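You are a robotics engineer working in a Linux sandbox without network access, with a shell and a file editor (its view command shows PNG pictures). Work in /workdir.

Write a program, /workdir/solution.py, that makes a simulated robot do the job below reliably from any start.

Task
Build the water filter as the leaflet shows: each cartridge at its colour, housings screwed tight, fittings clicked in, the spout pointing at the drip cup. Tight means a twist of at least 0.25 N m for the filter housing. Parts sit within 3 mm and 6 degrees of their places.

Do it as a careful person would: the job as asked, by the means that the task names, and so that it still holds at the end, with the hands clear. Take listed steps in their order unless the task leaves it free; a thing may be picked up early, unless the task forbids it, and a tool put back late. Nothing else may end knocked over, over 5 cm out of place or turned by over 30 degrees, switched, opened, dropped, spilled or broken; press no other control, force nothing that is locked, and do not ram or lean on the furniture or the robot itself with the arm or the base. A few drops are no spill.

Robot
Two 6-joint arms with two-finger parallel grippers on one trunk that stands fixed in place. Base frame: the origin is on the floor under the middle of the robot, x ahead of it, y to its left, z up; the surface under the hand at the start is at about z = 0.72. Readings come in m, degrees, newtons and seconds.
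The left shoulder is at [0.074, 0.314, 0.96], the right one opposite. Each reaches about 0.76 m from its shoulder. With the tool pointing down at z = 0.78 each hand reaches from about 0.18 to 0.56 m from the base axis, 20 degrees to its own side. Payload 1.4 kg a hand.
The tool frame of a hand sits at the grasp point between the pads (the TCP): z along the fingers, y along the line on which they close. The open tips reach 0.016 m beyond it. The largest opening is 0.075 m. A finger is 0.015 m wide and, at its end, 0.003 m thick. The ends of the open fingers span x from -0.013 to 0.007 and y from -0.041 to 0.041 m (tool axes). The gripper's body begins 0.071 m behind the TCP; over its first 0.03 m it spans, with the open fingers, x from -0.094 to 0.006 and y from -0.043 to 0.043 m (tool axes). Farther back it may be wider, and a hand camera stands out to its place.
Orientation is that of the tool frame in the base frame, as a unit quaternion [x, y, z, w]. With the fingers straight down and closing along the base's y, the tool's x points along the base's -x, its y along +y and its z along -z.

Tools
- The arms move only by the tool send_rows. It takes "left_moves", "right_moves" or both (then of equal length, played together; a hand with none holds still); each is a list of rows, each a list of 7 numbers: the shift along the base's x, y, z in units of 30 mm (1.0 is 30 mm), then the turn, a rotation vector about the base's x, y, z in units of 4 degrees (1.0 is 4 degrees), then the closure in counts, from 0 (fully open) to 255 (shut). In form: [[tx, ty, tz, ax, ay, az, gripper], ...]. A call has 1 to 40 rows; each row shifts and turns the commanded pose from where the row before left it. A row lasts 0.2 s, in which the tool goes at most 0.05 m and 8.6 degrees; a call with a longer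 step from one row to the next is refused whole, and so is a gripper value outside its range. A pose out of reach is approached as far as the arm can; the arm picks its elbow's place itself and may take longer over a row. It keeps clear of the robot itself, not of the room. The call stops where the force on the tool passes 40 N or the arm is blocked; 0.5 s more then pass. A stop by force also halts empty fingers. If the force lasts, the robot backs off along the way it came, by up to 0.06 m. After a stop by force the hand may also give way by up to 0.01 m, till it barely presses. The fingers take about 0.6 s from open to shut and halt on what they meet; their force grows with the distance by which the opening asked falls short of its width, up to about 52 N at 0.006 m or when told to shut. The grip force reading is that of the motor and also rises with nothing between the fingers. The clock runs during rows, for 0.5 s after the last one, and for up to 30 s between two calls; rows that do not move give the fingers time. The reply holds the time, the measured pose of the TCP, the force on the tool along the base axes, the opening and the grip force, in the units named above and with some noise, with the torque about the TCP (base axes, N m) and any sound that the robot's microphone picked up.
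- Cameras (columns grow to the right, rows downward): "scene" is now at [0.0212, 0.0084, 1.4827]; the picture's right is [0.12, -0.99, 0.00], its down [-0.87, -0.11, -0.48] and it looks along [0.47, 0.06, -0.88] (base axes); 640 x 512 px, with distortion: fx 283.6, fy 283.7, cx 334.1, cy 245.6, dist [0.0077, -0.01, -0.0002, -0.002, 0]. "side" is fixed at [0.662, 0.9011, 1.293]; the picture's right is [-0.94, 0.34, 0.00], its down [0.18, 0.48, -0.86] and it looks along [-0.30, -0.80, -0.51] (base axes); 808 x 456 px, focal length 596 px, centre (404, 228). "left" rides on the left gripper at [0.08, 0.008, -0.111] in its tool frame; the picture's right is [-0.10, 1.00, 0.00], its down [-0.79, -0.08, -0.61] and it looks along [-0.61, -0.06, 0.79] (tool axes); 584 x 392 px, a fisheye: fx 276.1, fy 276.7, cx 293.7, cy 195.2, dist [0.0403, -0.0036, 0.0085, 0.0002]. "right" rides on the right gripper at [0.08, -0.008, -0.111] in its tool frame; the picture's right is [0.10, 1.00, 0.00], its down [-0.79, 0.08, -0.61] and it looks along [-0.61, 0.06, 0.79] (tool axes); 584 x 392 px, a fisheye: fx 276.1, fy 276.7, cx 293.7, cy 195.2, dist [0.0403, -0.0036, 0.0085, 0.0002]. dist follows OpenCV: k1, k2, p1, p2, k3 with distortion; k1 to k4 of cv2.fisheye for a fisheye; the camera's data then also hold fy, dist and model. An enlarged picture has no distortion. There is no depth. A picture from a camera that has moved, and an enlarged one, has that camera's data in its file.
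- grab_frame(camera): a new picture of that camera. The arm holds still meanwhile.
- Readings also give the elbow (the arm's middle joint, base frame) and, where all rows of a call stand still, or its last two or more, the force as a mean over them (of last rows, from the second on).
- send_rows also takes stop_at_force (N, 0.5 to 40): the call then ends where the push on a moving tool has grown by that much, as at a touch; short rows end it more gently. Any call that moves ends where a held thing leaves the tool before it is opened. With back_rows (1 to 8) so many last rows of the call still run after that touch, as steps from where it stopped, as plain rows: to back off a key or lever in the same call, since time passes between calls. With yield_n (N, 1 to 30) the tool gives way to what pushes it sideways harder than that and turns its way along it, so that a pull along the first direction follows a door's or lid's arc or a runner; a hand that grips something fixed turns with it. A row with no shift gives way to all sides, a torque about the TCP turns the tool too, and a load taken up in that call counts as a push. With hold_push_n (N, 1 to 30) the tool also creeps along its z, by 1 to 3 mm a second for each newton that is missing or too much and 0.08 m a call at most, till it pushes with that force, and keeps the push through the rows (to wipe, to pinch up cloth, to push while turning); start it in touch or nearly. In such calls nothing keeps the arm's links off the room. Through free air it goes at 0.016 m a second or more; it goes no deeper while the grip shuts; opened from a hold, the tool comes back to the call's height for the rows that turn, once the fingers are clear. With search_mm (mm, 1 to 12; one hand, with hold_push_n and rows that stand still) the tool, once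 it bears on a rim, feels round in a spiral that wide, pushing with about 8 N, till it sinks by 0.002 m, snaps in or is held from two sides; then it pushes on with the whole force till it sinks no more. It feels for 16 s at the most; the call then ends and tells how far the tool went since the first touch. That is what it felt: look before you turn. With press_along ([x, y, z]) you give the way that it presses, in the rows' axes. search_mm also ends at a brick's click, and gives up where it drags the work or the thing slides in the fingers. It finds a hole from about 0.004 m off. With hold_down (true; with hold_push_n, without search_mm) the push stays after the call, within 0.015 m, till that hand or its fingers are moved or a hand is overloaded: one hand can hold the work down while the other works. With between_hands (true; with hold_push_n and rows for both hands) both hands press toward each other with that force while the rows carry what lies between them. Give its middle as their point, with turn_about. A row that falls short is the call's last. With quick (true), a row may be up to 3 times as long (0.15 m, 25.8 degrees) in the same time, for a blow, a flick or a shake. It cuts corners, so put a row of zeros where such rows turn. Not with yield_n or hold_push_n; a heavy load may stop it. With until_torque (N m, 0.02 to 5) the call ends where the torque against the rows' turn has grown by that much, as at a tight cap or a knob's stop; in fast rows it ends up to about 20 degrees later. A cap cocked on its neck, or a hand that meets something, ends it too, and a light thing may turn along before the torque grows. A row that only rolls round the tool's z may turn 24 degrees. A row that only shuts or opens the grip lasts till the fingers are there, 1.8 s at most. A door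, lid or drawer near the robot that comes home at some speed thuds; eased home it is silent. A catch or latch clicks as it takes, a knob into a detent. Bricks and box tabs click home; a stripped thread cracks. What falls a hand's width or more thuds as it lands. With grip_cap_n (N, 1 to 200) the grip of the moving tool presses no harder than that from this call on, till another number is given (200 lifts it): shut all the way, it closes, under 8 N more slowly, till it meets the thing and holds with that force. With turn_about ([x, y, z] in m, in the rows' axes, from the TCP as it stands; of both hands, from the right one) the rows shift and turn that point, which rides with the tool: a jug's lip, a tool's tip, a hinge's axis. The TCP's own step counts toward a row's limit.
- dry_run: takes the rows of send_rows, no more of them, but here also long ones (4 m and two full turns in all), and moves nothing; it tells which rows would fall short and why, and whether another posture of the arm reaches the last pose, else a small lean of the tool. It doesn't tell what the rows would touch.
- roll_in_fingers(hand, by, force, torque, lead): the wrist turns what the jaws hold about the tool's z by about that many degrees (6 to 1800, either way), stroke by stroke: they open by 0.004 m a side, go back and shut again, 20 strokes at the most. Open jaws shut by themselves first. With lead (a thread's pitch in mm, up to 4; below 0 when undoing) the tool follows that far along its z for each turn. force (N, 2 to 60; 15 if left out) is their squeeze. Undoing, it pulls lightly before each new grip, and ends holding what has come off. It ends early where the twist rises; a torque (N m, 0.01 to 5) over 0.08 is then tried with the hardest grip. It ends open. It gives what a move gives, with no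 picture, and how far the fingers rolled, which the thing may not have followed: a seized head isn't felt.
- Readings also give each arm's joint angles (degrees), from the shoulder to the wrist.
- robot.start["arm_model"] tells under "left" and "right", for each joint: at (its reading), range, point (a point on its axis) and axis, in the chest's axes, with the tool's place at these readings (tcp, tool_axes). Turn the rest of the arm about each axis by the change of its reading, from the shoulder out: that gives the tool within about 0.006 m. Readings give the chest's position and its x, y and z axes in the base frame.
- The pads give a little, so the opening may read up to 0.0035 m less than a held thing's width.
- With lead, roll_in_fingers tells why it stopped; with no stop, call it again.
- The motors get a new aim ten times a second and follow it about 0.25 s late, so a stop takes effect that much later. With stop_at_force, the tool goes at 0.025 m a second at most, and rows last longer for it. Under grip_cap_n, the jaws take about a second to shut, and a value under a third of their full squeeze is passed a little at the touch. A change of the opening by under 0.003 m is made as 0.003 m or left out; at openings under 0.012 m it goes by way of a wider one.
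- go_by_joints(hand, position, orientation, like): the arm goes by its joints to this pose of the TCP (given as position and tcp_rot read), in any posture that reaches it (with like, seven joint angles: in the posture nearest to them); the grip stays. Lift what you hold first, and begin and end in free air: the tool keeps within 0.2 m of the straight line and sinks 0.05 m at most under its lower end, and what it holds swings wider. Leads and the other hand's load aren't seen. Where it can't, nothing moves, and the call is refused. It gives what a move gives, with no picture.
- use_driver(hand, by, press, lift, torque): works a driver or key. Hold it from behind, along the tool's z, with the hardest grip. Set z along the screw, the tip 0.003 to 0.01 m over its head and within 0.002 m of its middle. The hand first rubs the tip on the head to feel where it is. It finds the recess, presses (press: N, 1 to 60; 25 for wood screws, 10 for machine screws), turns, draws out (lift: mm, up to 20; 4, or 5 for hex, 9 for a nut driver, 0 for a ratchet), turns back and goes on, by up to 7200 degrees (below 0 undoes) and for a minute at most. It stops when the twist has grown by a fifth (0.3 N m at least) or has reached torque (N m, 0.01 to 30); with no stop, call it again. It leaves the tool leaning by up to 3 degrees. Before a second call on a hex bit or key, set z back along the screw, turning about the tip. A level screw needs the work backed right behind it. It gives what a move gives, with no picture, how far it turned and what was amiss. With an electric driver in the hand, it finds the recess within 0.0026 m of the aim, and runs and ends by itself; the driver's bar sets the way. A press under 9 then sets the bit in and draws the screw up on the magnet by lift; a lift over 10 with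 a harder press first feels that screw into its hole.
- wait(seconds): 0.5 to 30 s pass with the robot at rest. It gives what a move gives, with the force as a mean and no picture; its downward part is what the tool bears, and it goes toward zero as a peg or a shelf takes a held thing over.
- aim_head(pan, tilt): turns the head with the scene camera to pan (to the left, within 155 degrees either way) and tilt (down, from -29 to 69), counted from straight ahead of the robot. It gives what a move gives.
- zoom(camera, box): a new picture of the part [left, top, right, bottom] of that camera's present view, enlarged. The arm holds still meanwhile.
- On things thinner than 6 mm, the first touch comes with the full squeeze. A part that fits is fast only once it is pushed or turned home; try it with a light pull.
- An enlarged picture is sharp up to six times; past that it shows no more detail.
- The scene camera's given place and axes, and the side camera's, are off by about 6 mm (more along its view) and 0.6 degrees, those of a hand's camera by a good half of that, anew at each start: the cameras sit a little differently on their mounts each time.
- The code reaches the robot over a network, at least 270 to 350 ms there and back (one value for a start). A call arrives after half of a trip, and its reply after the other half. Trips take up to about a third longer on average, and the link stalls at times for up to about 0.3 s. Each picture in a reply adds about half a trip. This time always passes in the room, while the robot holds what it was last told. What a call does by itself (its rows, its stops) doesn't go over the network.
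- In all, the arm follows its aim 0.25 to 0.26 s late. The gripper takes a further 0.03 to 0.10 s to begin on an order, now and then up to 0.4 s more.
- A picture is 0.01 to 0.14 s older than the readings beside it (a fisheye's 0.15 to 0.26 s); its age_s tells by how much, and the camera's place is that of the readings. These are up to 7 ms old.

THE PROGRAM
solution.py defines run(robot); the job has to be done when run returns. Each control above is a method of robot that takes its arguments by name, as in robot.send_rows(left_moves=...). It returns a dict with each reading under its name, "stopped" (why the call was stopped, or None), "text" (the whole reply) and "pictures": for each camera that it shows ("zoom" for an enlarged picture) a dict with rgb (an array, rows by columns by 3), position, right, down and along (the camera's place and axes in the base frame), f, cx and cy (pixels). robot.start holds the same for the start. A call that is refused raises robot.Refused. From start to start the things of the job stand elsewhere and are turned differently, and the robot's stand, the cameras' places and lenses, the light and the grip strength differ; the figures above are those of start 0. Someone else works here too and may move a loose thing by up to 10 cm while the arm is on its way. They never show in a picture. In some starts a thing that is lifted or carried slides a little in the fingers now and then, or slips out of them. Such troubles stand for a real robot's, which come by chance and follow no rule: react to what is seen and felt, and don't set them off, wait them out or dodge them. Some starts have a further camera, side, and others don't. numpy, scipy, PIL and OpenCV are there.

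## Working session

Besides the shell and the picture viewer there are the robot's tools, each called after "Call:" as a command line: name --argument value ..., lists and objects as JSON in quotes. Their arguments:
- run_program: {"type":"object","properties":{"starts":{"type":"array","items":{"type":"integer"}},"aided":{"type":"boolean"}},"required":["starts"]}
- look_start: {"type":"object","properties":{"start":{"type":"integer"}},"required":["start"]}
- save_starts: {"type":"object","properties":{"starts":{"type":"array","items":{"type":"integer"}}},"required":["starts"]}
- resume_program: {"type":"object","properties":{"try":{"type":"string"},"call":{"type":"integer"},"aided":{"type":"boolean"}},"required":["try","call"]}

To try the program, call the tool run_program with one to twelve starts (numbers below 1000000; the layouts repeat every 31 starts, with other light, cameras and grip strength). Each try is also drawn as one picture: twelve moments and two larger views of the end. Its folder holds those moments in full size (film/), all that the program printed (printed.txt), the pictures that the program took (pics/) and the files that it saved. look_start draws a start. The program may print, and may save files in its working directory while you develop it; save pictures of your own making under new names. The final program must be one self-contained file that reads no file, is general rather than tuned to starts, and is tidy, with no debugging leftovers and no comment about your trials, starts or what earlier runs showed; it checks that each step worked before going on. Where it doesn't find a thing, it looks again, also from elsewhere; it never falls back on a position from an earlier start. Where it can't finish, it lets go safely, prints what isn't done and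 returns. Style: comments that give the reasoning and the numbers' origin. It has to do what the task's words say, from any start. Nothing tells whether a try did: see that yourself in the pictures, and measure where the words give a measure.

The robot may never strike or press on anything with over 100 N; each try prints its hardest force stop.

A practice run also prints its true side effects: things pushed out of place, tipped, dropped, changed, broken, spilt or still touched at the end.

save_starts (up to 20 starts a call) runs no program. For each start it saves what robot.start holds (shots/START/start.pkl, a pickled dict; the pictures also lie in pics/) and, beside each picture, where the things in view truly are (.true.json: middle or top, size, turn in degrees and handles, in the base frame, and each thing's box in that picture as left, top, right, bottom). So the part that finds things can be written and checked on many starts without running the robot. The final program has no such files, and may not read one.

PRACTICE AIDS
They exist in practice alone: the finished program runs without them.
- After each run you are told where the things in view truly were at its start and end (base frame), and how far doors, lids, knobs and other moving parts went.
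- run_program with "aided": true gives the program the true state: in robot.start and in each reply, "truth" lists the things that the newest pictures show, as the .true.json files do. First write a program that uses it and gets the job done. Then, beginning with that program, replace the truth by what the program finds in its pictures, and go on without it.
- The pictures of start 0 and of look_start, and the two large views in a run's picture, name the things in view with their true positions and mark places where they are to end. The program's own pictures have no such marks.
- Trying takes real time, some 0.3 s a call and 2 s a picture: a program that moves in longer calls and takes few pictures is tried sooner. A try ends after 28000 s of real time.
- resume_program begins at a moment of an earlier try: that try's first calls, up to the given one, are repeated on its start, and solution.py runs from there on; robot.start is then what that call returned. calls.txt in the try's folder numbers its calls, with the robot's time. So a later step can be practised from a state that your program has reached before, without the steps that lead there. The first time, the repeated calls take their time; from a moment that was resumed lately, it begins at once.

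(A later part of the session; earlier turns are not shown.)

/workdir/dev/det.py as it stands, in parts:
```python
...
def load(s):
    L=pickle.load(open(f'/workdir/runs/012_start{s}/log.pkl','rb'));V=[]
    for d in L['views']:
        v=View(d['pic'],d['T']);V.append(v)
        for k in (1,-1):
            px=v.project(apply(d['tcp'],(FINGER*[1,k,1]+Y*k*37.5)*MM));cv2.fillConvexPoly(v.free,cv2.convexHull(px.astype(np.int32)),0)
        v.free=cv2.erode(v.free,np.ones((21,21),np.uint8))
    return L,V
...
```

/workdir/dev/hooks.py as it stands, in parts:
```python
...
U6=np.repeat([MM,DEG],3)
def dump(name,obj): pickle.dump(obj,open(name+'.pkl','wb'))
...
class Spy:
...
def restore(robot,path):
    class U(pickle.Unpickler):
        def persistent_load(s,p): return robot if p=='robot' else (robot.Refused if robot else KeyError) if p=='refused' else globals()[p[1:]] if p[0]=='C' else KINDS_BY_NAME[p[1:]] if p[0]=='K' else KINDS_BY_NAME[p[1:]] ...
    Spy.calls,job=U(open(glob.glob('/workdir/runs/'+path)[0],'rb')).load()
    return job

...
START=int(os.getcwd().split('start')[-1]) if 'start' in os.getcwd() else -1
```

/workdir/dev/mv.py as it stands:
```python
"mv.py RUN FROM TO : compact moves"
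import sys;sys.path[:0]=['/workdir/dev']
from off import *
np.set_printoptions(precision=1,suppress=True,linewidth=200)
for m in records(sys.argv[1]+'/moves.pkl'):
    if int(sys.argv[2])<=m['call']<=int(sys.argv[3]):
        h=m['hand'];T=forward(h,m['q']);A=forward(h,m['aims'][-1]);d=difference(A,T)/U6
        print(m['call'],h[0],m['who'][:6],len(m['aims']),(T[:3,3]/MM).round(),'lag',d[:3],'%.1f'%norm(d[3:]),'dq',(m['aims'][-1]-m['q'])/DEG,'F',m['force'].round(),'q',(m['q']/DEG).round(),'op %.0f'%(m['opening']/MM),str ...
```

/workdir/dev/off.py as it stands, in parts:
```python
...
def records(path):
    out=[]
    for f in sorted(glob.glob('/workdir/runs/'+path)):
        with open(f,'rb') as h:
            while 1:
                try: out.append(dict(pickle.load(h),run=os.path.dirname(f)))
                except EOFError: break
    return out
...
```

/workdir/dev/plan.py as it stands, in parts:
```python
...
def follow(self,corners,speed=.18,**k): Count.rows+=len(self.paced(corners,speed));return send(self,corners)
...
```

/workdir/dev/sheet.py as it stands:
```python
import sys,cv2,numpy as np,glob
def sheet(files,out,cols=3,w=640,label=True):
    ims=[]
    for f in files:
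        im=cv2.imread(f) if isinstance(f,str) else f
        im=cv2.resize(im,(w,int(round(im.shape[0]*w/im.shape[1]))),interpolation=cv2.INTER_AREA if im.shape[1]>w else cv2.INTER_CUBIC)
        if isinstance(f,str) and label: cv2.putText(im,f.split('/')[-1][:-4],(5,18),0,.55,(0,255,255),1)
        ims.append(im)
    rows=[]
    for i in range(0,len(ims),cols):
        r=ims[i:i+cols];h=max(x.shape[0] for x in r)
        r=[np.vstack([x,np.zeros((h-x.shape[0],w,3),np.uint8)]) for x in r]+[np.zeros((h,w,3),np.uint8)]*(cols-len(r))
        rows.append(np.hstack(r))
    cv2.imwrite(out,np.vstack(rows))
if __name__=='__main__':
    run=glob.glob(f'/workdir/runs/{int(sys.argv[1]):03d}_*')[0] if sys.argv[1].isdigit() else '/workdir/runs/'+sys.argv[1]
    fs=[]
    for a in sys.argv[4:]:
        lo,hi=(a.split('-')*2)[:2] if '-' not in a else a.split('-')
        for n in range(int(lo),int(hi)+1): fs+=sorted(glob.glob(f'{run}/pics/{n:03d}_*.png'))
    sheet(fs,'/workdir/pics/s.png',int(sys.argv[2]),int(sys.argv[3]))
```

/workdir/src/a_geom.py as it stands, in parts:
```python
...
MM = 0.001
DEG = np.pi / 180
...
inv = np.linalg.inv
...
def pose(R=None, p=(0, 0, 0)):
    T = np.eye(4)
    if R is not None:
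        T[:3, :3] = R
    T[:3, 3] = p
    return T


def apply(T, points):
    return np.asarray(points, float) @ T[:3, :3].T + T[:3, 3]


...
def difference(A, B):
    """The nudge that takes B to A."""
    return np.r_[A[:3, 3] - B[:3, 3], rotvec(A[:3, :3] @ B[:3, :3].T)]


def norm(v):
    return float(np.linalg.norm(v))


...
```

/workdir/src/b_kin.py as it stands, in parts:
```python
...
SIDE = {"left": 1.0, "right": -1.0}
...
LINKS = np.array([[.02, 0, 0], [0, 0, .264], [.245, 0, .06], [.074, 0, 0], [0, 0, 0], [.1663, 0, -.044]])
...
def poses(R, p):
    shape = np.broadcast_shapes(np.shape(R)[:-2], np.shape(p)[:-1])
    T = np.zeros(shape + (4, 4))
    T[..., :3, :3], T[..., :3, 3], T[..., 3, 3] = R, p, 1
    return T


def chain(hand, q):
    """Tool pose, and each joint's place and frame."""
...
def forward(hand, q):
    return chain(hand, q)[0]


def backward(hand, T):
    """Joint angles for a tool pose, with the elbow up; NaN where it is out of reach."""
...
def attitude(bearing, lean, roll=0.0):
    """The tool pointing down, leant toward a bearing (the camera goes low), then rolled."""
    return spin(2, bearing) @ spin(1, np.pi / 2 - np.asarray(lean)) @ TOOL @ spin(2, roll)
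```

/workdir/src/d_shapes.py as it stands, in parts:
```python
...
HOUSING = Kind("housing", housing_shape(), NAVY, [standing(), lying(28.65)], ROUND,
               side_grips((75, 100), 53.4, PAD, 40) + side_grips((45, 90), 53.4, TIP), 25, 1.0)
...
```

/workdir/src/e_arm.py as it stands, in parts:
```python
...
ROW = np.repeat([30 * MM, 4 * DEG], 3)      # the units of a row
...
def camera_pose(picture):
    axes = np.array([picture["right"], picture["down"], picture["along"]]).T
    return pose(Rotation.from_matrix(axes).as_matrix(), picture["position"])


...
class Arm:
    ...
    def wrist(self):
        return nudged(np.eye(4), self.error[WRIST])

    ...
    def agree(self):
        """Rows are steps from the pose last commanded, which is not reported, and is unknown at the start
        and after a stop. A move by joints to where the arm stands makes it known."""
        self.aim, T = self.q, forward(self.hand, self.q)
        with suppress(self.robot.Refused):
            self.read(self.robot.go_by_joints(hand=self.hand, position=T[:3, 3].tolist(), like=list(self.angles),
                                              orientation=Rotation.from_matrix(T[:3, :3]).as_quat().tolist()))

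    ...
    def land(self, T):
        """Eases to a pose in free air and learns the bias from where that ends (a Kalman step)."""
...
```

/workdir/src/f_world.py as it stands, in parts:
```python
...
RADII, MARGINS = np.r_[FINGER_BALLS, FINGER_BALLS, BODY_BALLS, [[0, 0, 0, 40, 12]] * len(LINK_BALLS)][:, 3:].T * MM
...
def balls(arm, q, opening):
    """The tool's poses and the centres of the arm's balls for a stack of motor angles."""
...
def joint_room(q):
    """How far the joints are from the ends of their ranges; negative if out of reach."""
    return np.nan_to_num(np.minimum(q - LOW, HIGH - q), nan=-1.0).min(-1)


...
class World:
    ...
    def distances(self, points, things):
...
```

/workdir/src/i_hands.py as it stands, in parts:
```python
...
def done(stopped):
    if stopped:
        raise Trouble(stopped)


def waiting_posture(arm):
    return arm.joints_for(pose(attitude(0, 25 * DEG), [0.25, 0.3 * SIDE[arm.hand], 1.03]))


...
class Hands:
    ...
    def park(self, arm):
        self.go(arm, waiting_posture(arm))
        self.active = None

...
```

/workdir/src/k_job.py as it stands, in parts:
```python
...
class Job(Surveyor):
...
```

```bash
cd /workdir && cat src/b_kin.py; cat dev/build.py; cat dev/hooks.py 2>/dev/null | head -120
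```

```text
from a_geom import *

# ----------------------------------------------------------------------------------------------
# Kinematics (link lengths and ranges from robot.start["arm_model"], the same for both arms)
# ----------------------------------------------------------------------------------------------
# Angles: waist, shoulder, elbow, wrist pitch, wrist yaw, roll; all zero with the upper arm upright
# and the forearm and tool pointing ahead. Every function takes stacks of angles or poses.
SIDE = {"left": 1.0, "right": -1.0}
AXES = (2, 1, 1, 1, 2, 0)
LINKS = np.array([[.02, 0, 0], [0, 0, .264], [.245, 0, .06], [.074, 0, 0], [0, 0, 0], [.1663, 0, -.044]])
TOOL = np.array([[0, 0, 1.0], [0, 1, 0], [-1, 0, 0]])
# The elbow is straight at -76 degrees and the wrist locks at a yaw of 90: both ranges stop short.
LOW = np.array([-140, -88, -58, -88, -82, -118]) * DEG
HIGH = np.array([140, 118, 85, 88, 82, 118]) * DEG


def waist(hand):
    return np.array([0.06, 0.3 * SIDE[hand], 0.96])


def spin(axis, angle):
    """Rotation matrices about a coordinate axis."""
    angle = np.asarray(angle, float)
    R = np.zeros(angle.shape + (3, 3))
    i, j = (axis + 1) % 3, (axis + 2) % 3
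    R[..., axis, axis] = 1
    R[..., i, i] = R[..., j, j] = np.cos(angle)
    R[..., j, i] = np.sin(angle)
    R[..., i, j] = -R[..., j, i]
    return R


def poses(R, p):
    shape = np.broadcast_shapes(np.shape(R)[:-2], np.shape(p)[:-1])
    T = np.zeros(shape + (4, 4))
    T[..., :3, :3], T[..., :3, 3], T[..., 3, 3] = R, p, 1
    return T


def chain(hand, q):
    """Tool pose, and each joint's place and frame."""
    q = np.asarray(q, float)
    p, R = np.broadcast_to(waist(hand), q.shape[:-1] + (3,)), np.eye(3)
    places, frames = [], []
    for k in range(6):
        R = R @ spin(AXES[k], q[..., k])
        places.append(p)
        frames.append(R)
        p = p + R @ LINKS[k]
    return poses(R @ TOOL, p), np.stack(places, -2), np.stack(frames, -3)


def forward(hand, q):
    return chain(hand, q)[0]


def backward(hand, T):
    """Joint angles for a tool pose, with the elbow up; NaN where it is out of reach."""
    R = T[..., :3, :3] @ TOOL.T
    wrist = T[..., :3, 3] - R @ LINKS[5] - waist(hand)
    q0 = np.arctan2(wrist[..., 1], wrist[..., 0])
    M = spin(2, -q0) @ R
    pitch = np.arctan2(-M[..., 2, 0], M[..., 0, 0])
    r = np.hypot(wrist[..., 0], wrist[..., 1]) - LINKS[0, 0] - LINKS[3, 0] * np.cos(pitch)
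    z = wrist[..., 2] + LINKS[3, 0] * np.sin(pitch)
    d, upper, fore = np.hypot(r, z), norm(LINKS[1]), norm(LINKS[2])
    with np.errstate(invalid="ignore"):
        q1 = np.arctan2(r, z) - np.arccos((d * d + upper ** 2 - fore ** 2) / (2 * d * upper))
        bend = np.arccos((d * d - upper ** 2 - fore ** 2) / (2 * upper * fore))
    q2 = bend - np.arctan2(LINKS[2, 0], LINKS[2, 2])
    return np.stack([q0, q1, q2, wrap(pitch - q1 - q2), np.arcsin(np.clip(M[..., 1, 0], -1, 1)),
                     np.arctan2(-M[..., 1, 2], M[..., 1, 1])], -1)


def jacobian(hand, q, point):
    """Shift of a point riding with the tool, and the tool's turn, for a turn of each joint."""
    _, places, frames = chain(hand, q)
    axes = frames[np.arange(6), :, AXES]
    return np.vstack([np.cross(axes, point - places).T, axes.T])


def weight_torques(hand, q):
    """Rough torque of the arm's own weight on each joint (N m); only its shape over q matters."""
    T, places, frames = chain(hand, q)
    axes = frames[np.arange(6), :, AXES]
    torques = np.zeros(6)
    for centre, mass, last in (((places[1] + places[2]) / 2, 1.1, 1), ((places[2] + places[3]) / 2, 0.7, 2),
                               (places[4], 0.45, 3), ((places[5] + T[:3, 3]) / 2, 1.0, 5)):
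        lever = centre - places[:last + 1]
        torques[:last + 1] -= 9.81 * mass * (axes[:last + 1, 0] * lever[:, 1] - axes[:last + 1, 1] * lever[:, 0])
    return torques


def attitude(bearing, lean, roll=0.0):
    """The tool pointing down, leant toward a bearing (the camera goes low), then rolled."""
    return spin(2, bearing) @ spin(1, np.pi / 2 - np.asarray(lean)) @ TOOL @ spin(2, roll)
"""build.py [experiment.py|-] : concatenates src/*.py into solution.py; with an argument adds dev hooks, else strips notes"""
import sys,glob,re,ast
parts=[]
for f in sorted(glob.glob('/workdir/src/*.py')):
    t=re.sub(r'^from [a-z]_\w+ import \*\n','',open(f).read(),flags=re.M).strip('\n')
    parts.append(t)
text='\n\n\n'.join(parts)+'\n'
if len(sys.argv)>1:
    text+='\n\n'+open('/workdir/dev/hooks.py').read()
    if sys.argv[1]!='-': text+='\n\n'+open(sys.argv[1]).read()
else:
    drop=set()
    for n in ast.walk(ast.parse(text)):
        if isinstance(n,ast.Expr) and isinstance(n.value,ast.Call) and getattr(n.value.func,'id','')=='note':
            drop|=set(range(n.lineno-1,n.end_lineno))
    text='\n'.join(l for i,l in enumerate(text.split('\n')) if i not in drop)
compile(text,'solution.py','exec')
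open('/workdir/solution.py','w').write(text)
import pickle, time, os, sys, glob, traceback
np.set_printoptions(precision=2, suppress=True, linewidth=200)
cv2.setNumThreads(1)
U6=np.repeat([MM,DEG],3)
def dump(name,obj): pickle.dump(obj,open(name+'.pkl','wb'))
def pack(view): return dict(pic=dict(rgb=view.rgb,f=view.f,cx=view.centre[0]+.5,cy=view.centre[1]+.5),T=view.T)
class Spy:
    calls=0;t=0;log=[];pics=0;Refused=KeyError
    def __init__(s,robot): s._r=robot;s.start=robot.start;Spy.Refused=robot.Refused
    def __getattr__(s,n):
        f=getattr(s._r,n)
        def g(**k):
            if time.time()-T0>LIMIT*60: note('TIME LIMIT');print('TIME LIMIT');raise SystemExit
            r=f(**k);Spy.calls+=1;Spy.t=r.get('time_s',Spy.t)
            if n=='send_rows' and (r['stopped'] or 'out of reach' in r['text'] or 'sound' in r or 'heard' in r['text']):
                note('REPLY',r['stopped'],[r[h+'_ft_torque'] for h in SIDE if h+'_moves' in k],{a:b for a,b in r.items() if not a.startswith(('left_','right_','chest','head','time','text','pictures','stopped','truth'))})
            return r
        return g
def note(*w):
    w=list(w)
    if len(w)>2 and isinstance(w[1],Fit):
        f=w[1];w[1:3]=['sup %.2f n %d sh %.2f'%(f.support,f.count,f.share),difference(f.T,w[2])/U6]
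    w=[round(float(x),2) if isinstance(x,(float,np.floating)) else x for x in w]
    if w[0]=='grip': w[-1]=w[-1]/U6
    print('#%d %.0fs'%(Spy.calls,Spy.t),*w,file=open('notes.txt','a'))
_read=Arm.read
def _r(self,reply):
    _read(self,reply);self.reply=reply
Arm.read=_r
_send=Arm.send
def _s(self,aims,**k):
    a0,q0=self.aim,self.q;r=_send(self,aims,**k);pickle.dump(dict(call=Spy.calls,hand=self.hand,aim0=a0,q0=q0,aims=np.array(aims),aim=self.aim,q=self.q,force=self.force,torque=self.torque,opening=self.opening,squeeze=self.squeeze,held=self.held and self.held.kind.name,who=sys._getframe(1).f_code.co_name,stop=r),open('moves.pkl','ab'));return r
Arm.send=_s
_vi=View.__init__
def _v(self,p,T): _vi(self,p,T);self.key=(p.get('position'),p.get('along'),p['f'])
View.__init__=_v
_locate=Hands.locate
def _l(self,view,thing,cov,T=None):
    f=_locate(self,view,thing,cov,T)
    if not hasattr(view,'marked'): view.marked=view.rgb[...,::-1].copy();view.marked[view.free==0]//=2;view.call=Spy.calls
    pickle.dump(dict(call=view.call,kind=thing.kind.name,viewT=view.T,f=view.f,key=view.key,free=np.packbits(view.free[::2,::2]),T0=thing.T if T is None else T,cov=cov,T=f.T,sup=f.support,who=sys._getframe(1).f_code.co_name,covers=[(t.kind.name,t.T) for t in self.world.things if t is not thing]),open('fits.pkl','ab'))
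    o=Outline(view,thing.shape,f.T,most=1000)
    if o.count:
        gap,clear=o.match(2*o.grain)
        for u,g,c in zip(o.pixels,gap,clear): cv2.circle(view.marked,tuple((u*16).astype(int).tolist()),16,(0,255,0) if abs(g)<1.2*o.grain and c>.25 else (255,0,255),-1,cv2.LINE_AA,4)
    os.makedirs('fits',exist_ok=True);cv2.imwrite('fits/%04d.jpg'%view.call,view.marked)
    return f
Hands.locate=_l
class _P(pickle.Pickler):
    def persistent_id(s,o):
        if isinstance(o,Spy): return 'robot'
        if o is Spy.Refused: return 'refused'
        if isinstance(o,Kind) and o.name in KINDS_BY_NAME: return 'K'+o.name
        if isinstance(o,Shape):
            for k in KINDS_BY_NAME.values():
                if k.shape is o: return 'S'+k.name
        if isinstance(o,type) and o.__name__ in globals() and globals()[o.__name__] is o and o.__module__==Arm.__module__: return 'C'+o.__name__
KINDS_BY_NAME={k.name:k for k in [v for v in list(globals().values()) if isinstance(v,Kind)]+CARTRIDGES}
def checkpoint(job,tag):
    for a in job.arms.values(): a.reply=None
    os.makedirs('ck',exist_ok=True)
    with open('ck/%04d.pkl'%Spy.calls,'wb') as f: _P(f).dump((Spy.calls,job))
    note('CHECKPOINT',tag,'cpu %.0f'%time.process_time())
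def restore(robot,path):
    class U(pickle.Unpickler):
        def persistent_load(s,p): return robot if p=='robot' else (robot.Refused if robot else KeyError) if p=='refused' else globals()[p[1:]] if p[0]=='C' else KINDS_BY_NAME[p[1:]] if p[0]=='K' else KINDS_BY_NAME[p[1:]].shape
    Spy.calls,job=U(open(glob.glob('/workdir/runs/'+path)[0],'rb')).load()
    return job

at=lambda x,y,z,yaw=0: pose(spin(2,yaw*DEG),np.array([x,y,z])*MM)
T0=time.time();LIMIT=75;RESUME=None;UNTIL=None;SAVE_VIEWS=False
_persist=Job.persist
def _p(self,step,*a):
    tag=step.__name__
    if tag=='advance': x=next(x for st in self.steps for x in st if not x.done);tag='%s %s %d'%('screw' if x.placed else 'install',x.kind.name,x.T[0,3]/MM)
    if tag in self.__dict__.setdefault('_done',set()): return
    checkpoint(self,tag)
    if UNTIL and UNTIL in tag: raise SystemExit
    r=_persist(self,step,*a)
    if ' ' not in tag: self._done.add(tag)
    return r
Job.persist=_p
_survey=Surveyor.survey
def _sv(self,*a,**k):
    V=_survey(self,*a,**k)
    if SAVE_VIEWS: dump('survey_%04d'%Spy.calls,[dict(pack(v),free=np.packbits(v.free)) for v in V])
    return V
Surveyor.survey=_sv
_run=run
def run(robot):
    global Job
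    robot=Spy(robot);J=Job
    if RESUME:
        job=restore(robot,RESUME);Job=lambda r:job
    try: _run(robot)
    except SystemExit: pass
    except Exception:
        note(traceback.format_exc());print(traceback.format_exc()[-400:])
    Job=J
    note('END cpu %.0f'%time.process_time());print('calls',Spy.calls,'troubles',open('notes.txt').read().count('TROUBLE'))
import fcntl,ctypes,gc
def _slot():
    while True:
        for k in range(4):
            f=open('/tmp/slot%d'%k,'w')
            try: fcntl.flock(f,fcntl.LOCK_EX|fcntl.LOCK_NB);return f
            except OSError: f.close()
        import select;select.select([],[],[],1)
_ts=Surveyor.take_stock
def take_stock(self):
    held=[];sv=Surveyor.survey
    def survey(s,*a,**k):
        V=sv(s,*a,**k)
        if not held: held.append(_slot())
        return V
    Surveyor.survey=survey
    try: return _ts(self)
    finally:
        Surveyor.survey=sv;gc.collect();ctypes.CDLL('libc.so.6').malloc_trim(0)
        for f in held: f.close()
```

```bash
cd /workdir && cat > dev/x20.py <<'E'
import sys;sys.path[:0]=['/workdir/dev']
from off import *
np.set_printoptions(precision=1,suppress=True,linewidth=200)
job=restore(None,'035_start10/ck/0656.pkl');w=job.world
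for t in w.things+w.screens: print(t.kind.name,t.T[:3,3]/MM)
for m in records('035_start10/moves.pkl'):
    if m['call'] in (657,660,664):
        arm=job.arms[m['hand']];T,c=balls(arm,m['q'][None],m['opening']);T=T[0]
        P=chain(arm.hand,m['q'])[1];print('places',P/MM)
        for t in w.things:
            if t.kind is HOUSING:
                top=apply(t.T,np.array([0,0,.105]));print(m['call'],'dome centre in tool',apply(inv(T),top)/MM)
E
python3 dev/x20.py; grep -n "REPLY" runs/035_start40/notes.txt | cut -c1-200 | head -20; python3 - <<'E'
import sys;sys.path[:0]=['/workdir/dev']
from off import *
np.set_printoptions(precision=1,suppress=True,linewidth=200)
for m in records('035_start40/moves.pkl'):
    if 440<m['call']<605 and m['hand']=='left' and m['who']=='shake':
        h=m['hand'];T=forward(h,m['q']);A=forward(h,m['aims'][-1]);d=difference(A,T)/U6
        print(m['call'],d[:3],end=' | ')
E
```

```text
base [460.6  10.1 719.4]
ceramic cartridge [490.7 -78.3 754.7]
carbon cartridge [490.8  10.5 754.5]
sediment cartridge [491.6  97.9 755. ]
housing [490.5   9.9 759.6]
housing [490.9  97.9 760.5]
housing [490.1 -78.1 759. ]
block [ 426.3 -323.1  720. ]
seal ring [490.5   9.9 754.7]
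seal ring [490.1 -78.1 754.6]
seal ring [490.9  97.9 754.8]
drip cup [410.2  47.3 732.9]
spacer disc [492.6  11.5 858.7]
spacer disc [491.9 -78.3 858.7]
spacer disc [491.4  97.3 860.7]
drip grid [410.2  47.3 736.9]
knob [ 301.6 -229.5  733.9]
inlet nipple [411.2 122.2 751.5]
spout [ 426.3 -323.1  743.1]
rack [279.7  -2.2 720. ]
leaflet [577.4  33.7 720. ]
leaflet [603.  663.9 720. ]
obstacle [ 218.  -491.1  720.9]
places [[  60.  -300.   960. ]
 [  77.1 -289.6  960. ]
 [ 244.3 -187.6 1137. ]
 [ 404.2  -90.1  968.1]
 [ 374.  -108.5  903.1]
 [ 374.  -108.5  903.1]]
657 dome centre in tool [-203.2  -41.7 -215.1]
657 dome centre in tool [-268.5    2.5 -254.2]
657 dome centre in tool [-137.7  -85.9 -176.4]
places [[  60.  -300.   960. ]
 [  77.1 -289.7  960. ]
 [ 247.7 -187.1 1133.4]
 [ 409.6  -89.8  966.2]
 [ 377.6 -109.1  902.4]
 [ 377.6 -109.1  902.4]]
660 dome centre in tool [-198.4  -43.8 -220.6]
660 dome centre in tool [-263.8   -2.  -262.1]
660 dome centre in tool [-132.9  -85.7 -179.4]
places [[  60.  -300.   960. ]
 [  77.2 -289.7  960. ]
 [ 247.9 -187.5 1133.5]
 [ 410.7  -90.1  967.2]
 [ 378.6 -109.4  903.4]
 [ 378.6 -109.4  903.4]]
664 dome centre in tool [-198.9  -42.3 -219.8]
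664 dome centre in tool [-264.1   -0.1 -261.3]
664 dome centre in tool [-133.5  -84.4 -178.6]
111:#89 172s REPLY stopped in row 3 (right hand): the held thing left the tool; the commanded pose is now the measured one [[0.0, 0.06, 0.02]] {"right joints allow a turn about the tool's z of": [80.0
113:#163 272s REPLY None [[-0.01, -0.08, -0.04]] {'right hand out of reach, approached as far as the arm can': 'row 8 (row 8: joint 4 at its end (1 is at the shoulder); short by 0.008 m and 1.0 degree
360:#518 1048s REPLY stopped in row 21 (right hand): the torque grew by the amount asked; the commanded pose is now the measured one [[-0.33, -0.01, -0.13]] {"right joints allow a turn about the tool'
362:#521 1055s REPLY stopped in row 8 (right hand): the torque grew by the amount asked; the commanded pose is now the measured one [[0.13, -0.06, -0.02]] {"right joints allow a turn about the tool's 
440:#627 1328s REPLY stopped in row 11 (left hand): the force on the tool passed its limit at 40 N (the readings are from after the stop); the commanded pose is now the measured one [[0.03, -0.01, 0.0
490:#695 1527s REPLY stopped in row 21 (left hand): the torque grew by the amount asked; the commanded pose is now the measured one [[-0.22, 0.05, -0.11]] {"left joints allow a turn about the tool's z
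492:#698 1532s REPLY stopped in row 6 (left hand): the torque grew by the amount asked; the commanded pose is now the measured one [[-0.03, 0.01, 0.0]] {"left joints allow a turn about the tool's z of
564:#798 1797s REPLY stopped in row 5 (right hand): the torque grew by the amount asked; the commanded pose is now the measured one [[-0.27, 0.31, -0.07]] {"right joints allow a turn about the tool's 
569:#808 1822s REPLY stopped in row 16 (right hand): the torque grew by the amount asked; the commanded pose is now the measured one [[-0.05, 0.1, -0.01]] {"right joints allow a turn about the tool's 
571:#811 1828s REPLY stopped in row 7 (right hand): the torque grew by the amount asked; the commanded pose is now the measured one [[0.05, 0.13, -0.01]] {"right joints allow a turn about the tool's z
666:#941 2142s REPLY None [[0.28, 0.13, 0.04]] {"left joints allow a turn about the tool's z of": [70.0, -170.0], 'heard': 'snap', 'stops so far': '1, the hardest at 40 N'}
699:#986 2240s REPLY None [[0.34, -0.05, 0.03]] {"right joints allow a turn about the tool's z of": [210.0, -30.0], 'heard': 'snap', 'stops so far': '1, the hardest at 40 N'}
728:#1018 2318s REPLY stopped in row 4 (right hand): the arm was blocked; the commanded pose is now the measured one [[0.1, -0.11, 0.03]] {"right joints allow a turn about the tool's z of": [180.0, -6
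730:#1020 2321s REPLY stopped in row 7 (right hand): the arm was blocked; the commanded pose is now the measured one [[-0.04, -0.04, -0.05]] {"right joints allow a turn about the tool's z of": [180.0,
732:#1022 2324s REPLY stopped in row 6 (right hand): the arm was blocked; the commanded pose is now the measured one [[0.01, -0.04, 0.0]] {"right joints allow a turn about the tool's z of": [180.0, -6
785:#1077 2461s REPLY stopped in row 4 (right hand): the arm was blocked; the commanded pose is now the measured one [[0.08, -0.13, 0.03]] {"right joints allow a turn about the tool's z of": [180.0, -
787:#1079 2464s REPLY stopped in row 7 (right hand): the arm was blocked; the commanded pose is now the measured one [[-0.01, 0.04, -0.05]] {"right joints allow a turn about the tool's z of": [180.0, 
789:#1081 2467s REPLY stopped in row 6 (right hand): the arm was blocked; the commanded pose is now the measured one [[-0.11, 0.07, -0.02]] {"right joints allow a turn about the tool's z of": [180.0, 
843:#1138 2600s REPLY None [[0.14, -0.04, 0.03]] {"right joints allow a turn about the tool's z of": [180.0, -60.0], 'heard': 'snap', 'stops so far': '7, the hardest at 40 N'}
532 [-3.5 -3.   6.1] | 533 [-2.5 -2.1  6. ] | 534 [-2.  -2.4  5.8] | 535 [-2.3 -2.8  6.1] | 536 [-2.5 -2.6  5.5] | 537 [-0.7 -2.   7.1] | 538 [-1.9 -2.9  7.2] | 539 [-0.9 -2.1  8.1] | 547 [-2.8 -3.4  7.3] | 548 [-2.8 -3.9  7. ] | 549 [-1.6 -3.   6.2] | 550 [-1.6 -3.1  7.1] | 551 [-2.1 -2.3  7. ] | 552 [-2.4 -3.9  7. ] | 553 [-1.6 -3.2  7.2] | 554 [-2.4 -3.5  6.5] | 562 [-2.8 -3.6  7.5] | 563 [-2.8 -1.1  6.9] | 564 [-2.5 -3.1  6.8] | 565 [-3.1 -3.1  7. ] | 566 [-2.6 -3.8  5.6] | 567 [-4.8 -4.1  5.7] | 568 [-3.2 -2.6  5.6] | 569 [-3.9 -3.   6.9] | 577 [-2.4 -3.5  7.1] | 578 [-3.  -4.1  7.4] | 579 [-3.  -3.6  7.2] |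 580 [-3.1 -3.2  7.7] | 581 [-3.9 -3.2  7. ] | 582 [-1.6 -3.1  8.8] | 583 [-4.2 -3.   6.9] | 584 [-3.5 -3.3  7.5] | 592 [-4.9 -3.6  6.1] | 593 [-2.4 -4.2  7.3] | 594 [-4.  -2.6  7.4] | 595 [-4.3 -3.   6.3] | 596 [-4.  -3.5  6.7] | 597 [-4.2 -4.   6.5] | 598 [-4.2 -2.6  6.6] | 599 [-2.2 -1.6  8.1] | 
```

```bash
cd /workdir && python3 dev/mv.py 035_start40 0 532 | grep " l " | cut -c1-170 | awk 'NR<5 || NR>14' | head -40; sed -n 113p runs/035_start40/notes.txt | cut -c1-400; sed -n 1,8p runs/035_start40/calls.txt | cut -c1-200; grep -n go_by runs/035_start40/calls.txt | cut -c1-150
```

```text
2 l follow 9 [ 249.  301. 1032.] lag [ 1.3  1.5 -1.2] 0.8 dq [ 0.2 -0.5  0.7 -0.9  0.1  0.6] F [4. 1. 5.] q [ -0. -30.  26.  69.   0.  -0.] op 75 
7 l follow 11 [205. -57. 925.] lag [-2.2 -7.6  2.1] 1.1 dq [-0.7  0.7 -1.1 -0.2  0.5 -0.9] F [0. 6. 0.] q [-78.  12.  18.  36.  31. -31.] op 75 
9 l follow 8 [231.  14. 932.] lag [-0.3 -0.4  2.9] 1.4 dq [ 0.5 -0.8  0.5 -0.6 -1.1 -0.5] F [ 1. -3.  1.] q [-55. -14.  47.  15.   2. -38.] op 75 
11 l follow 11 [ 251.  298. 1033.] lag [-1.9  1.6  3.3] 0.3 dq [ 0.7 -0.4 -0.5  0.7 -0.4  0.6] F [-2. -2. -7.] q [ -0. -30.  26.  69.  -0.  -0.] op 75 
51 l follow 7 [257. 299. 976.] lag [-7.7  2.6  2.6] 0.6 dq [ 0.7 -1.2  0.7  1.  -0.1  0.7] F [ 6. -2.  2.] q [-1. -1. 18. 79.  1. -1.] op 75 
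54 l follow 5 [ 367.  311. 1001.] lag [ 4.5  0.7 -0.9] 1.1 dq [ 0.3  0.7 -0.6 -0.4 -0.1 -0.8] F [-6.  0. -2.] q [  3.  11.  -3.  75.   1. -10.] op 75 
57 l follow 6 [ 446.  297. 1005.] lag [ 5.1 -0.7  0.4] 1.0 dq [ 0.1  0.6 -0.7 -0.5 -0.6  0.7] F [-3.  1.  1.] q [-1. 12. -4. 58.  1. -2.] op 75 
60 l follow 5 [ 456.  193. 1027.] lag [-2.1  0.6  6.3] 1.2 dq [-0.1 -1.3  0.5 -0.2  0.3 -0.5] F [ 8. -2.  5.] q [-18.   9.  -2.  50.  15. -26.] op 75 
63 l follow 8 [ 264.  298. 1035.] lag [-3.8  1.1  1.3] 0.7 dq [ 0.7 -0.1 -0.5  1.2 -0.7  0.7] F [ 4. -2.  4.] q [ -1. -30.  26.  65.   1.  -2.] op 75 
120 l follow 8 [ 358.   83. 1005.] lag [-1.2  2.2  1.7] 0.8 dq [ 0.1  0.3 -0.9  1.4  0.1 -0.1] F [-5.  5. -4.] q [-36.  12.  -4.  62.   4. -17.] op 75 
123 l follow 5 [252.  84. 981.] lag [-6.2  3.1  4.1] 1.0 dq [ 0.2 -1.2  0.5  0.9 -1.  -0.1] F [ 6. -5.  2.] q [-45.   8.   5.  72.  -0. -26.] op 75 
126 l follow 7 [255. 300. 973.] lag [-5.3  1.3  5.3] 1.1 dq [ 0.7 -0.5 -0.5  1.8 -0.6  0.9] F [ 1. -2. -0.] q [-1. -2. 20. 78.  1. -2.] op 75 
129 l follow 5 [ 368.  309. 1001.] lag [ 2.9  1.2 -0.6] 1.0 dq [ 0.6  0.4 -0.3 -0.4 -0.9  0.2] F [-1. -0. -0.] q [  2.  11.  -3.  75.   1. -11.] op 75 
132 l follow 6 [ 447.  296. 1004.] lag [3.3 0.8 1.7] 1.1 dq [ 0.4  0.7 -1.3  0.5 -1.   1.1] F [-8.  1. -3.] q [-1. 12. -4. 57.  1. -2.] op 75 
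135 l follow 5 [ 456.  193. 1024.] lag [-2.1  1.   8.6] 1.4 dq [ 0.  -1.5  0.4 -0.2  0.  -0.1] F [ 2. -0.  1.] q [-19.   9.  -2.  50.  15. -26.] op 75 
138 l follow 9 [ 368.   51. 1005.] lag [-7.4  0.5 -6. ] 2.4 dq [-0.3  0.5  0.2  1.4 -0.9  0.5] F [ 3. -0.  3.] q [-39.  11.  -1.  52.   2.  -6.] op 75 
141 l follow 6 [277. 123. 981.] lag [-6.7  3.4  5.4] 1.2 dq [ 0.3 -1.  -0.1  1.8 -0.8 -0.4] F [ 4. -3.  1.] q [-37.   3.  11.  68.   1. -20.] op 75 
144 l follow 8 [289. 303. 973.] lag [-1.9  1.4  3. ] 1.5 dq [ 0.7  0.7 -1.   1.6 -0.7  0.8] F [ 1. -2. -1.] q [ 3. 11.  8. 83. -1. -8.] op 75 
147 l follow 6 [419. 337. 985.] lag [-0.7  3.8  2.4] 0.8 dq [ 0.5  0.8 -1.6  1.6  0.1  0.7] F [-10.  -1.  -5.] q [  4.  27. -21.  81.   1.   7.] op 75 
150 l follow 6 [ 404.  285. 1006.] lag [-0.9 -1.6  5.4] 1.6 dq [ 0.1 -1.   0.   0.  -1.   0.9] F [ 6. -0.  4.] q [-2.  4.  5. 59. -4. 12.] op 75 
153 l follow 6 [ 444.  239. 1034.] lag [-1.9 -0.1  0.8] 0.8 dq [-0.   0.4 -0.8  1.3  0.  -0.3] F [-7.  2. -5.] q [-10.  11.  -9.  61.   6. -13.] op 75 
156 l follow 7 [ 266.  300. 1033.] lag [-5.5 -1.1  3.3] 1.1 dq [ 0.3 -0.3 -0.9  1.8 -0.9  0.7] F [ 4. -2.  5.] q [ -0. -30.  26.  65.   1.  -2.] op 75 
192 l follow 8 [ 359.   83. 1005.] lag [-1.4  2.3  2.1] 1.1 dq [ 0.1  0.5 -1.3  1.8  0.1  0.1] F [-6.  6. -5.] q [-36.  12.  -4.  62.   4. -17.] op 75 
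195 l follow 5 [254.  85. 978.] lag [-8.2  2.7  7. ] 1.2 dq [-0.1 -1.1 -0.2  1.9 -1.  -0.3] F [ 6. -5.  2.] q [-44.   8.   6.  71.  -0. -25.] op 75 
198 l follow 7 [255. 300. 975.] lag [-5.7  1.6  3.4] 1.3 dq [ 0.7 -0.4 -0.1  1.5 -0.6  1.1] F [ 3. -1.  3.] q [-1. -2. 19. 78.  2. -2.] op 75 
201 l follow 5 [ 369.  311. 1000.] lag [ 1.9 -1.3  0. ] 1.0 dq [ 0.2  0.2 -0.3 -0.1 -0.8 -0.4] F [-6. -1. -3.] q [  3.  11.  -3.  74.   1. -10.] op 75 
204 l follow 6 [ 446.  299. 1003.] lag [ 4.5 -2.2  2.5] 1.2 dq [-0.   0.6 -1.2  0.1 -0.8  0.7] F [-7.  0. -4.] q [-0. 12. -4. 57.  1. -1.] op 75 
207 l follow 5 [ 453.  193. 1023.] lag [-0.   1.2  9.7] 1.1 dq [ 0.1 -0.9 -0.8  0.5  0.1  0.1] F [ 4. -1.  2.] q [-19.   9.  -1.  50.  15. -27.] op 75 
210 l follow 8 [ 269.  297. 1036.] lag [-8.7  1.6  0.7] 1.1 dq [ 1.  -0.9 -0.1  1.9 -1.1  1.2] F [ 3. -2.  3.] q [ -1. -30.  26.  65.   1.  -2.] op 75 
320 l follow 11 [464. 134. 870.] lag [-3.9 -1.1 -3. ] 0.2 dq [-0.5  0.1  0.5 -0.   0.4 -0.5] F [-1.  2.  3.] q [-36.  20.  37. -14.  46. -39.] op 75 
321 l grip 1 [464. 134. 869.] lag [-3.5 -1.2 -1.4] 0.2 dq [-0.4 -0.2  0.6 -0.1  0.2 -0.5] F [-1.  1.  3.] q [-36.  20.  37. -14.  46. -39.] op 50 
323 l shake 10 [465. 131. 862.] lag [-2.9  0.6  3.3] 0.3 dq [-0.1 -1.1  0.5  0.8 -0.3 -0. ] F [ 2. -2. -0.] q [-36.  21.  37. -17.  46. -39.] op 50 
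324 l shake 10 [461. 130. 862.] lag [-0.4  1.4  5.4] 0.4 dq [ 0.2 -1.2  0.2  0.6 -0.2  0. ] F [-0.  1.  1.] q [-36.  21.  38. -16.  46. -39.] op 50 
325 l shake 10 [462. 132. 861.] lag [-1.1  0.   6. ] 0.5 dq [ 0.1 -1.4  0.2  0.9 -0.5  0.1] F [-4.  3. -0.] q [-36.  21.  38. -17.  46. -39.] op 50 
326 l shake 20 [465. 130. 812.] lag [-3.7 -0.1  2.9] 0.4 dq [-0.2 -1.1  0.8  0.6 -0.2 -0.2] F [ 1. -2. -2.] q [-36.  31.  40. -28.  46. -39.] op 50 
327 l shake 10 [462. 130. 810.] lag [-1.6  0.4  4.5] 0.3 dq [ 0.  -1.2  0.5  0.6 -0.3 -0.1] F [-1.  1. -0.] q [-36.  31.  40. -28.  46. -39.] op 50 
328 l grip 1 [462. 130. 810.] lag [-1.5  0.5  4.5] 0.3 dq [ 0.  -1.2  0.5  0.5 -0.3  0. ] F [-0.  2.  1.] q [-36.  31.  40. -28.  46. -39.] op 36 
329 l shake 14 [462. 130. 847.] lag [1.3 0.3 9.8] 1.2 dq [ 0.1 -1.6  0.2  0.2  0.1  0. ] F [ 0.  0. -2.] q [-36.  24.  38. -19.  46. -39.] op 36 
331 l follow 7 [468.  75. 922.] lag [-3.  -3.4 15.6] 2.5 dq [-0.3 -2.6  0.6  0.1 -0.8 -0.5] F [ 2. -1. -4.] q [-38.  13.  39. -21.  38. -54.] op 36 
332 l follow 18 [426. -63. 905.] lag [ 0.5 -2.7  6.1] 1.0 dq [-0.1 -0.3 -0.9  0.9 -0.5  0.6] F [-0. -0. -1.] q [-37.  25.  26. -23. -28.  15.] op 36 
#163 272s REPLY None [[-0.01, -0.08, -0.04]] {'right hand out of reach, approached as far as the arm can': 'row 8 (row 8: joint 4 at its end (1 is at the shoulder); short by 0.008 m and 1.0 degrees)', "right joints allow a turn about the tool's z of": [40.0, -60.0]}
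1 0.9 s go_by_joints
2 3.5 s send_rows
3 4.5 s go_by_joints
4 7.3 s send_rows
5 7.6 s zoom
6 8.1 s zoom
7 12.7 s send_rows
8 13.0 s zoom
1:1 0.9 s go_by_joints
3:3 4.5 s go_by_joints
90:90 172.9 s go_by_joints
164:164 272.7 s go_by_joints
519:519 1049.5 s go_by_joints
522:522 1056.2 s go_by_joints
628:628 1329.3 s go_by_joints
696:696 1527.6 s go_by_joints
699:699 1532.7 s go_by_joints
799:799 1797.8 s go_by_joints
809:809 1823.3 s go_by_joints
812:812 1828.8 s go_by_joints
1019:1019 2318.9 s go_by_joints
1021:1021 2322.0 s go_by_joints
1023:1023 2325.0 s go_by_joints
1078:1078 2462.1 s go_by_joints
1080:1080 2465.2 s go_by_joints
1082:1082 2468.2 s go_by_joints
```

```bash
cd /workdir && cat > dev/x21.py <<'E'
import sys,json;sys.path[:0]=['/workdir/dev']
from off import *
import pickle
S=pickle.load(open('shots/0/start.pkl','rb'))
out=[]
for cam in ('side','scene'):
    p=S['pictures'][cam];im=cv2.resize(p['rgb'][...,::-1],None,fx=3,fy=3,interpolation=cv2.INTER_CUBIC).copy();C=camera_pose(p)
    def pr(P):
        c=apply(inv(C),P);return (c[:2]/c[2]*p['f']+[p['cx'],p['cy']])*3,p['f']/c[2]*3
    for h in SIDE:
        T=pose(Rotation.from_quat(S[h+'_tcp_rot']).as_matrix(),S[h+'_position']);q=backward(h,T);_,P,F=chain(h,q)
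        for c,r,col in ((apply(T,np.array([-.1,0,-.17])),.037,(0,0,255)),(P[4]+.06*F[3][:,2],.042,(0,255,0)),(P[4],.005,(255,0,0)),(P[3],.04,(255,255,0)),(P[3]*.4+P[4]*.6,.04,(255,255,0)),(T[:3,3],.003,(255,0,0))):
            u,s=pr(c);cv2.circle(im,tuple(u.astype(int).tolist()),int(r*s),col,1,cv2.LINE_AA)
    out.append(cv2.resize(im,(1300,int(1300*im.shape[0]/im.shape[1])),interpolation=cv2.INTER_AREA))
cv2.imwrite('pics/s.png',np.vstack([out[0],out[1][200:900]]))
E
python3 dev/x21.py
```

```text
(no output)
```

View /workdir/pics/s.png

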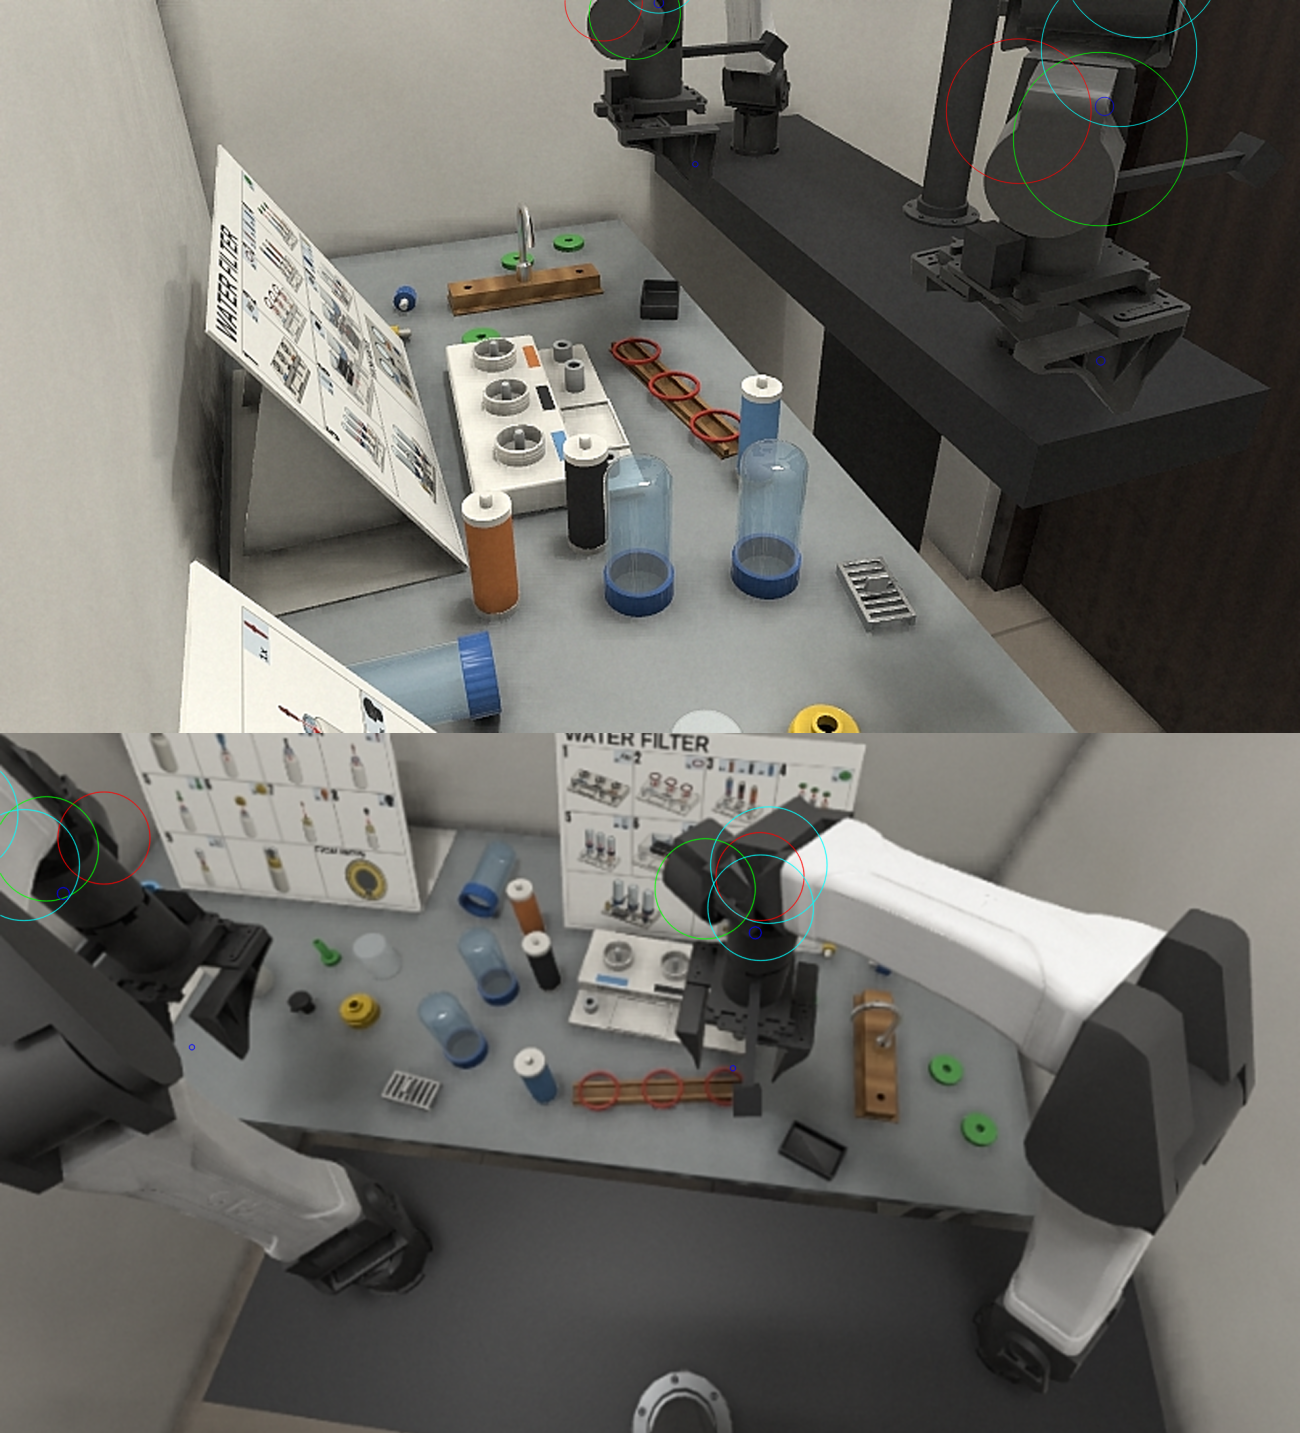

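```bash
cd /workdir && cp -r src /tmp/src_035 && ./e <<'E'
# wrist motor, sore postures
sub('f',"[[-84, 0, -97, 18, 9], [-100, 0, -170, 37, 10], [5, 0, -127, 15, 8], [38, 0, -127, 14, 8],\n                         [83, -9, -124, 24, 8], [83, 9, -124, 24, 8]])",
 "[[-84, 0, -97, 18, 9], [5, 0, -127, 15, 8], [38, 0, -127, 14, 8], [83, -9, -124, 24, 8],\n                         [83, 9, -124, 24, 8]])")
sub('f',"""# Balls of 40 mm along the links, as shares of the way from one joint to the next.
LINK_BALLS = [(1, 0.6), (2, 0), (2, 0.25), (2, 0.5), (2, 0.75), (3, 0), (3, 0.6)]
""","""# Balls of 40 mm on the links: the joint that carries each, and its place from there. The last is the
# motor that stands out from the wrist.
LINK_BALLS = [(j, share * LINKS[j]) for j, shares in ((1, [0.6]), (2, [0, 0.25, 0.5, 0.75]), (3, [0, 0.6]))
              for share in shares] + [(3, LINKS[3] + Z * 0.066)]
""")
sub('f',"T, places, _ = chain(arm.hand, q + arm.usual_slack)","T, places, frames = chain(arm.hand, q + arm.usual_slack)")
sub('f',"links = np.stack([places[:, j] + share * (places[:, j + 1] - places[:, j]) for j, share in LINK_BALLS], 1)",
 "links = np.stack([places[:, j] + frames[:, j] @ place for j, place in LINK_BALLS], 1)")
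sub('f',"""        self.screens = []       # parts of the room that can hide things
""","""        self.screens = []       # parts of the room that can hide things
        self.sore = []          # arms and their postures in which the present step has gone wrong
""")
sub('f',"""        tips = np.r_[MARGINS < 3.5 * MM]
""","""        for posture in (posture for other, posture in self.sore if other is arm):
            cost += np.nan_to_num(0.8 * np.exp(-(np.linalg.norm(q[1] - posture, axis=1) / (25 * DEG)) ** 2))
        tips = np.r_[MARGINS < 3.5 * MM]
""")
# re-sync on activation
sub('i',"""        if self.active not in (None, arm):
            self.park(self.active)
""","""        if self.active is not arm:
            if self.active:
                self.park(self.active)
            arm.agree()
""")
sub('e',"""        and after a stop. A move by joints to where the arm stands makes it known.""","""        and after a stop of either arm. A move by joints to where the arm stands makes it known.""")
sub('i',"""        for _ in range(4):
            done(arm.land(T))
""","""        for landing in range(4):
            if landing == 3:
                arm.agree()
            done(arm.land(T))
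""")
E
cat > exp.py <<'E'
import json
def run(robot):
    robot=Spy(robot);job=Job(robot);w=job.world;w.room=w.room[:2]
    for arm in job.arms.values(): arm.agree();arm.follow([waiting_posture(arm)])
    rng=np.random.default_rng(START);out=[]
    arm=job.arms['left' if START%2 else 'right'];s=SIDE[arm.hand];arm.error[:]=0
    n=20000
    T=poses(attitude(rng.uniform(-140,100,n)*s*DEG,rng.uniform(-20,70,n)*DEG,rng.uniform(-40,40,n)*DEG),np.stack([rng.uniform(.17,.33,n),s*rng.uniform(-.25,.5,n),rng.uniform(.73,.9,n)],1))
    q=backward(arm.hand,T);ok=joint_room(q)>3*DEG;T,q=T[ok],q[ok]
    up=backward(arm.hand,poses(T[:,:3,:3],T[:,:3,3]+[.06,0,.06]));ok=joint_room(up)>3*DEG;T,q,up=T[ok],q[ok],up[ok]
    d=(w.distances(balls(arm,q,.05)[1],w.room[1:])-RADII).min(1);ok=(d>-.005)&(d<.06)
    for Tk,qk,uk,dk in list(zip(T[ok],q[ok],up[ok],d[ok]))[:260]:
        P=forward(arm.hand,np.vstack([np.linspace(arm.aim,uk,6),np.linspace(uk,qk,4)[1:]]))
        rows=[[*(difference(b,a)/ROW).tolist(),85.] for a,b in zip(P,P[1:])]
        try: r=robot.dry_run(**{arm.hand+'_moves':rows});t=r['text']
        except robot.Refused as e: t='REFUSED '+str(e)
        out.append((arm.hand,qk,dk,t))
    dump('dry',out);print(out[0][-1][:600])
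E
python3 dev/build.py exp.py
```

```text
(no output)
```

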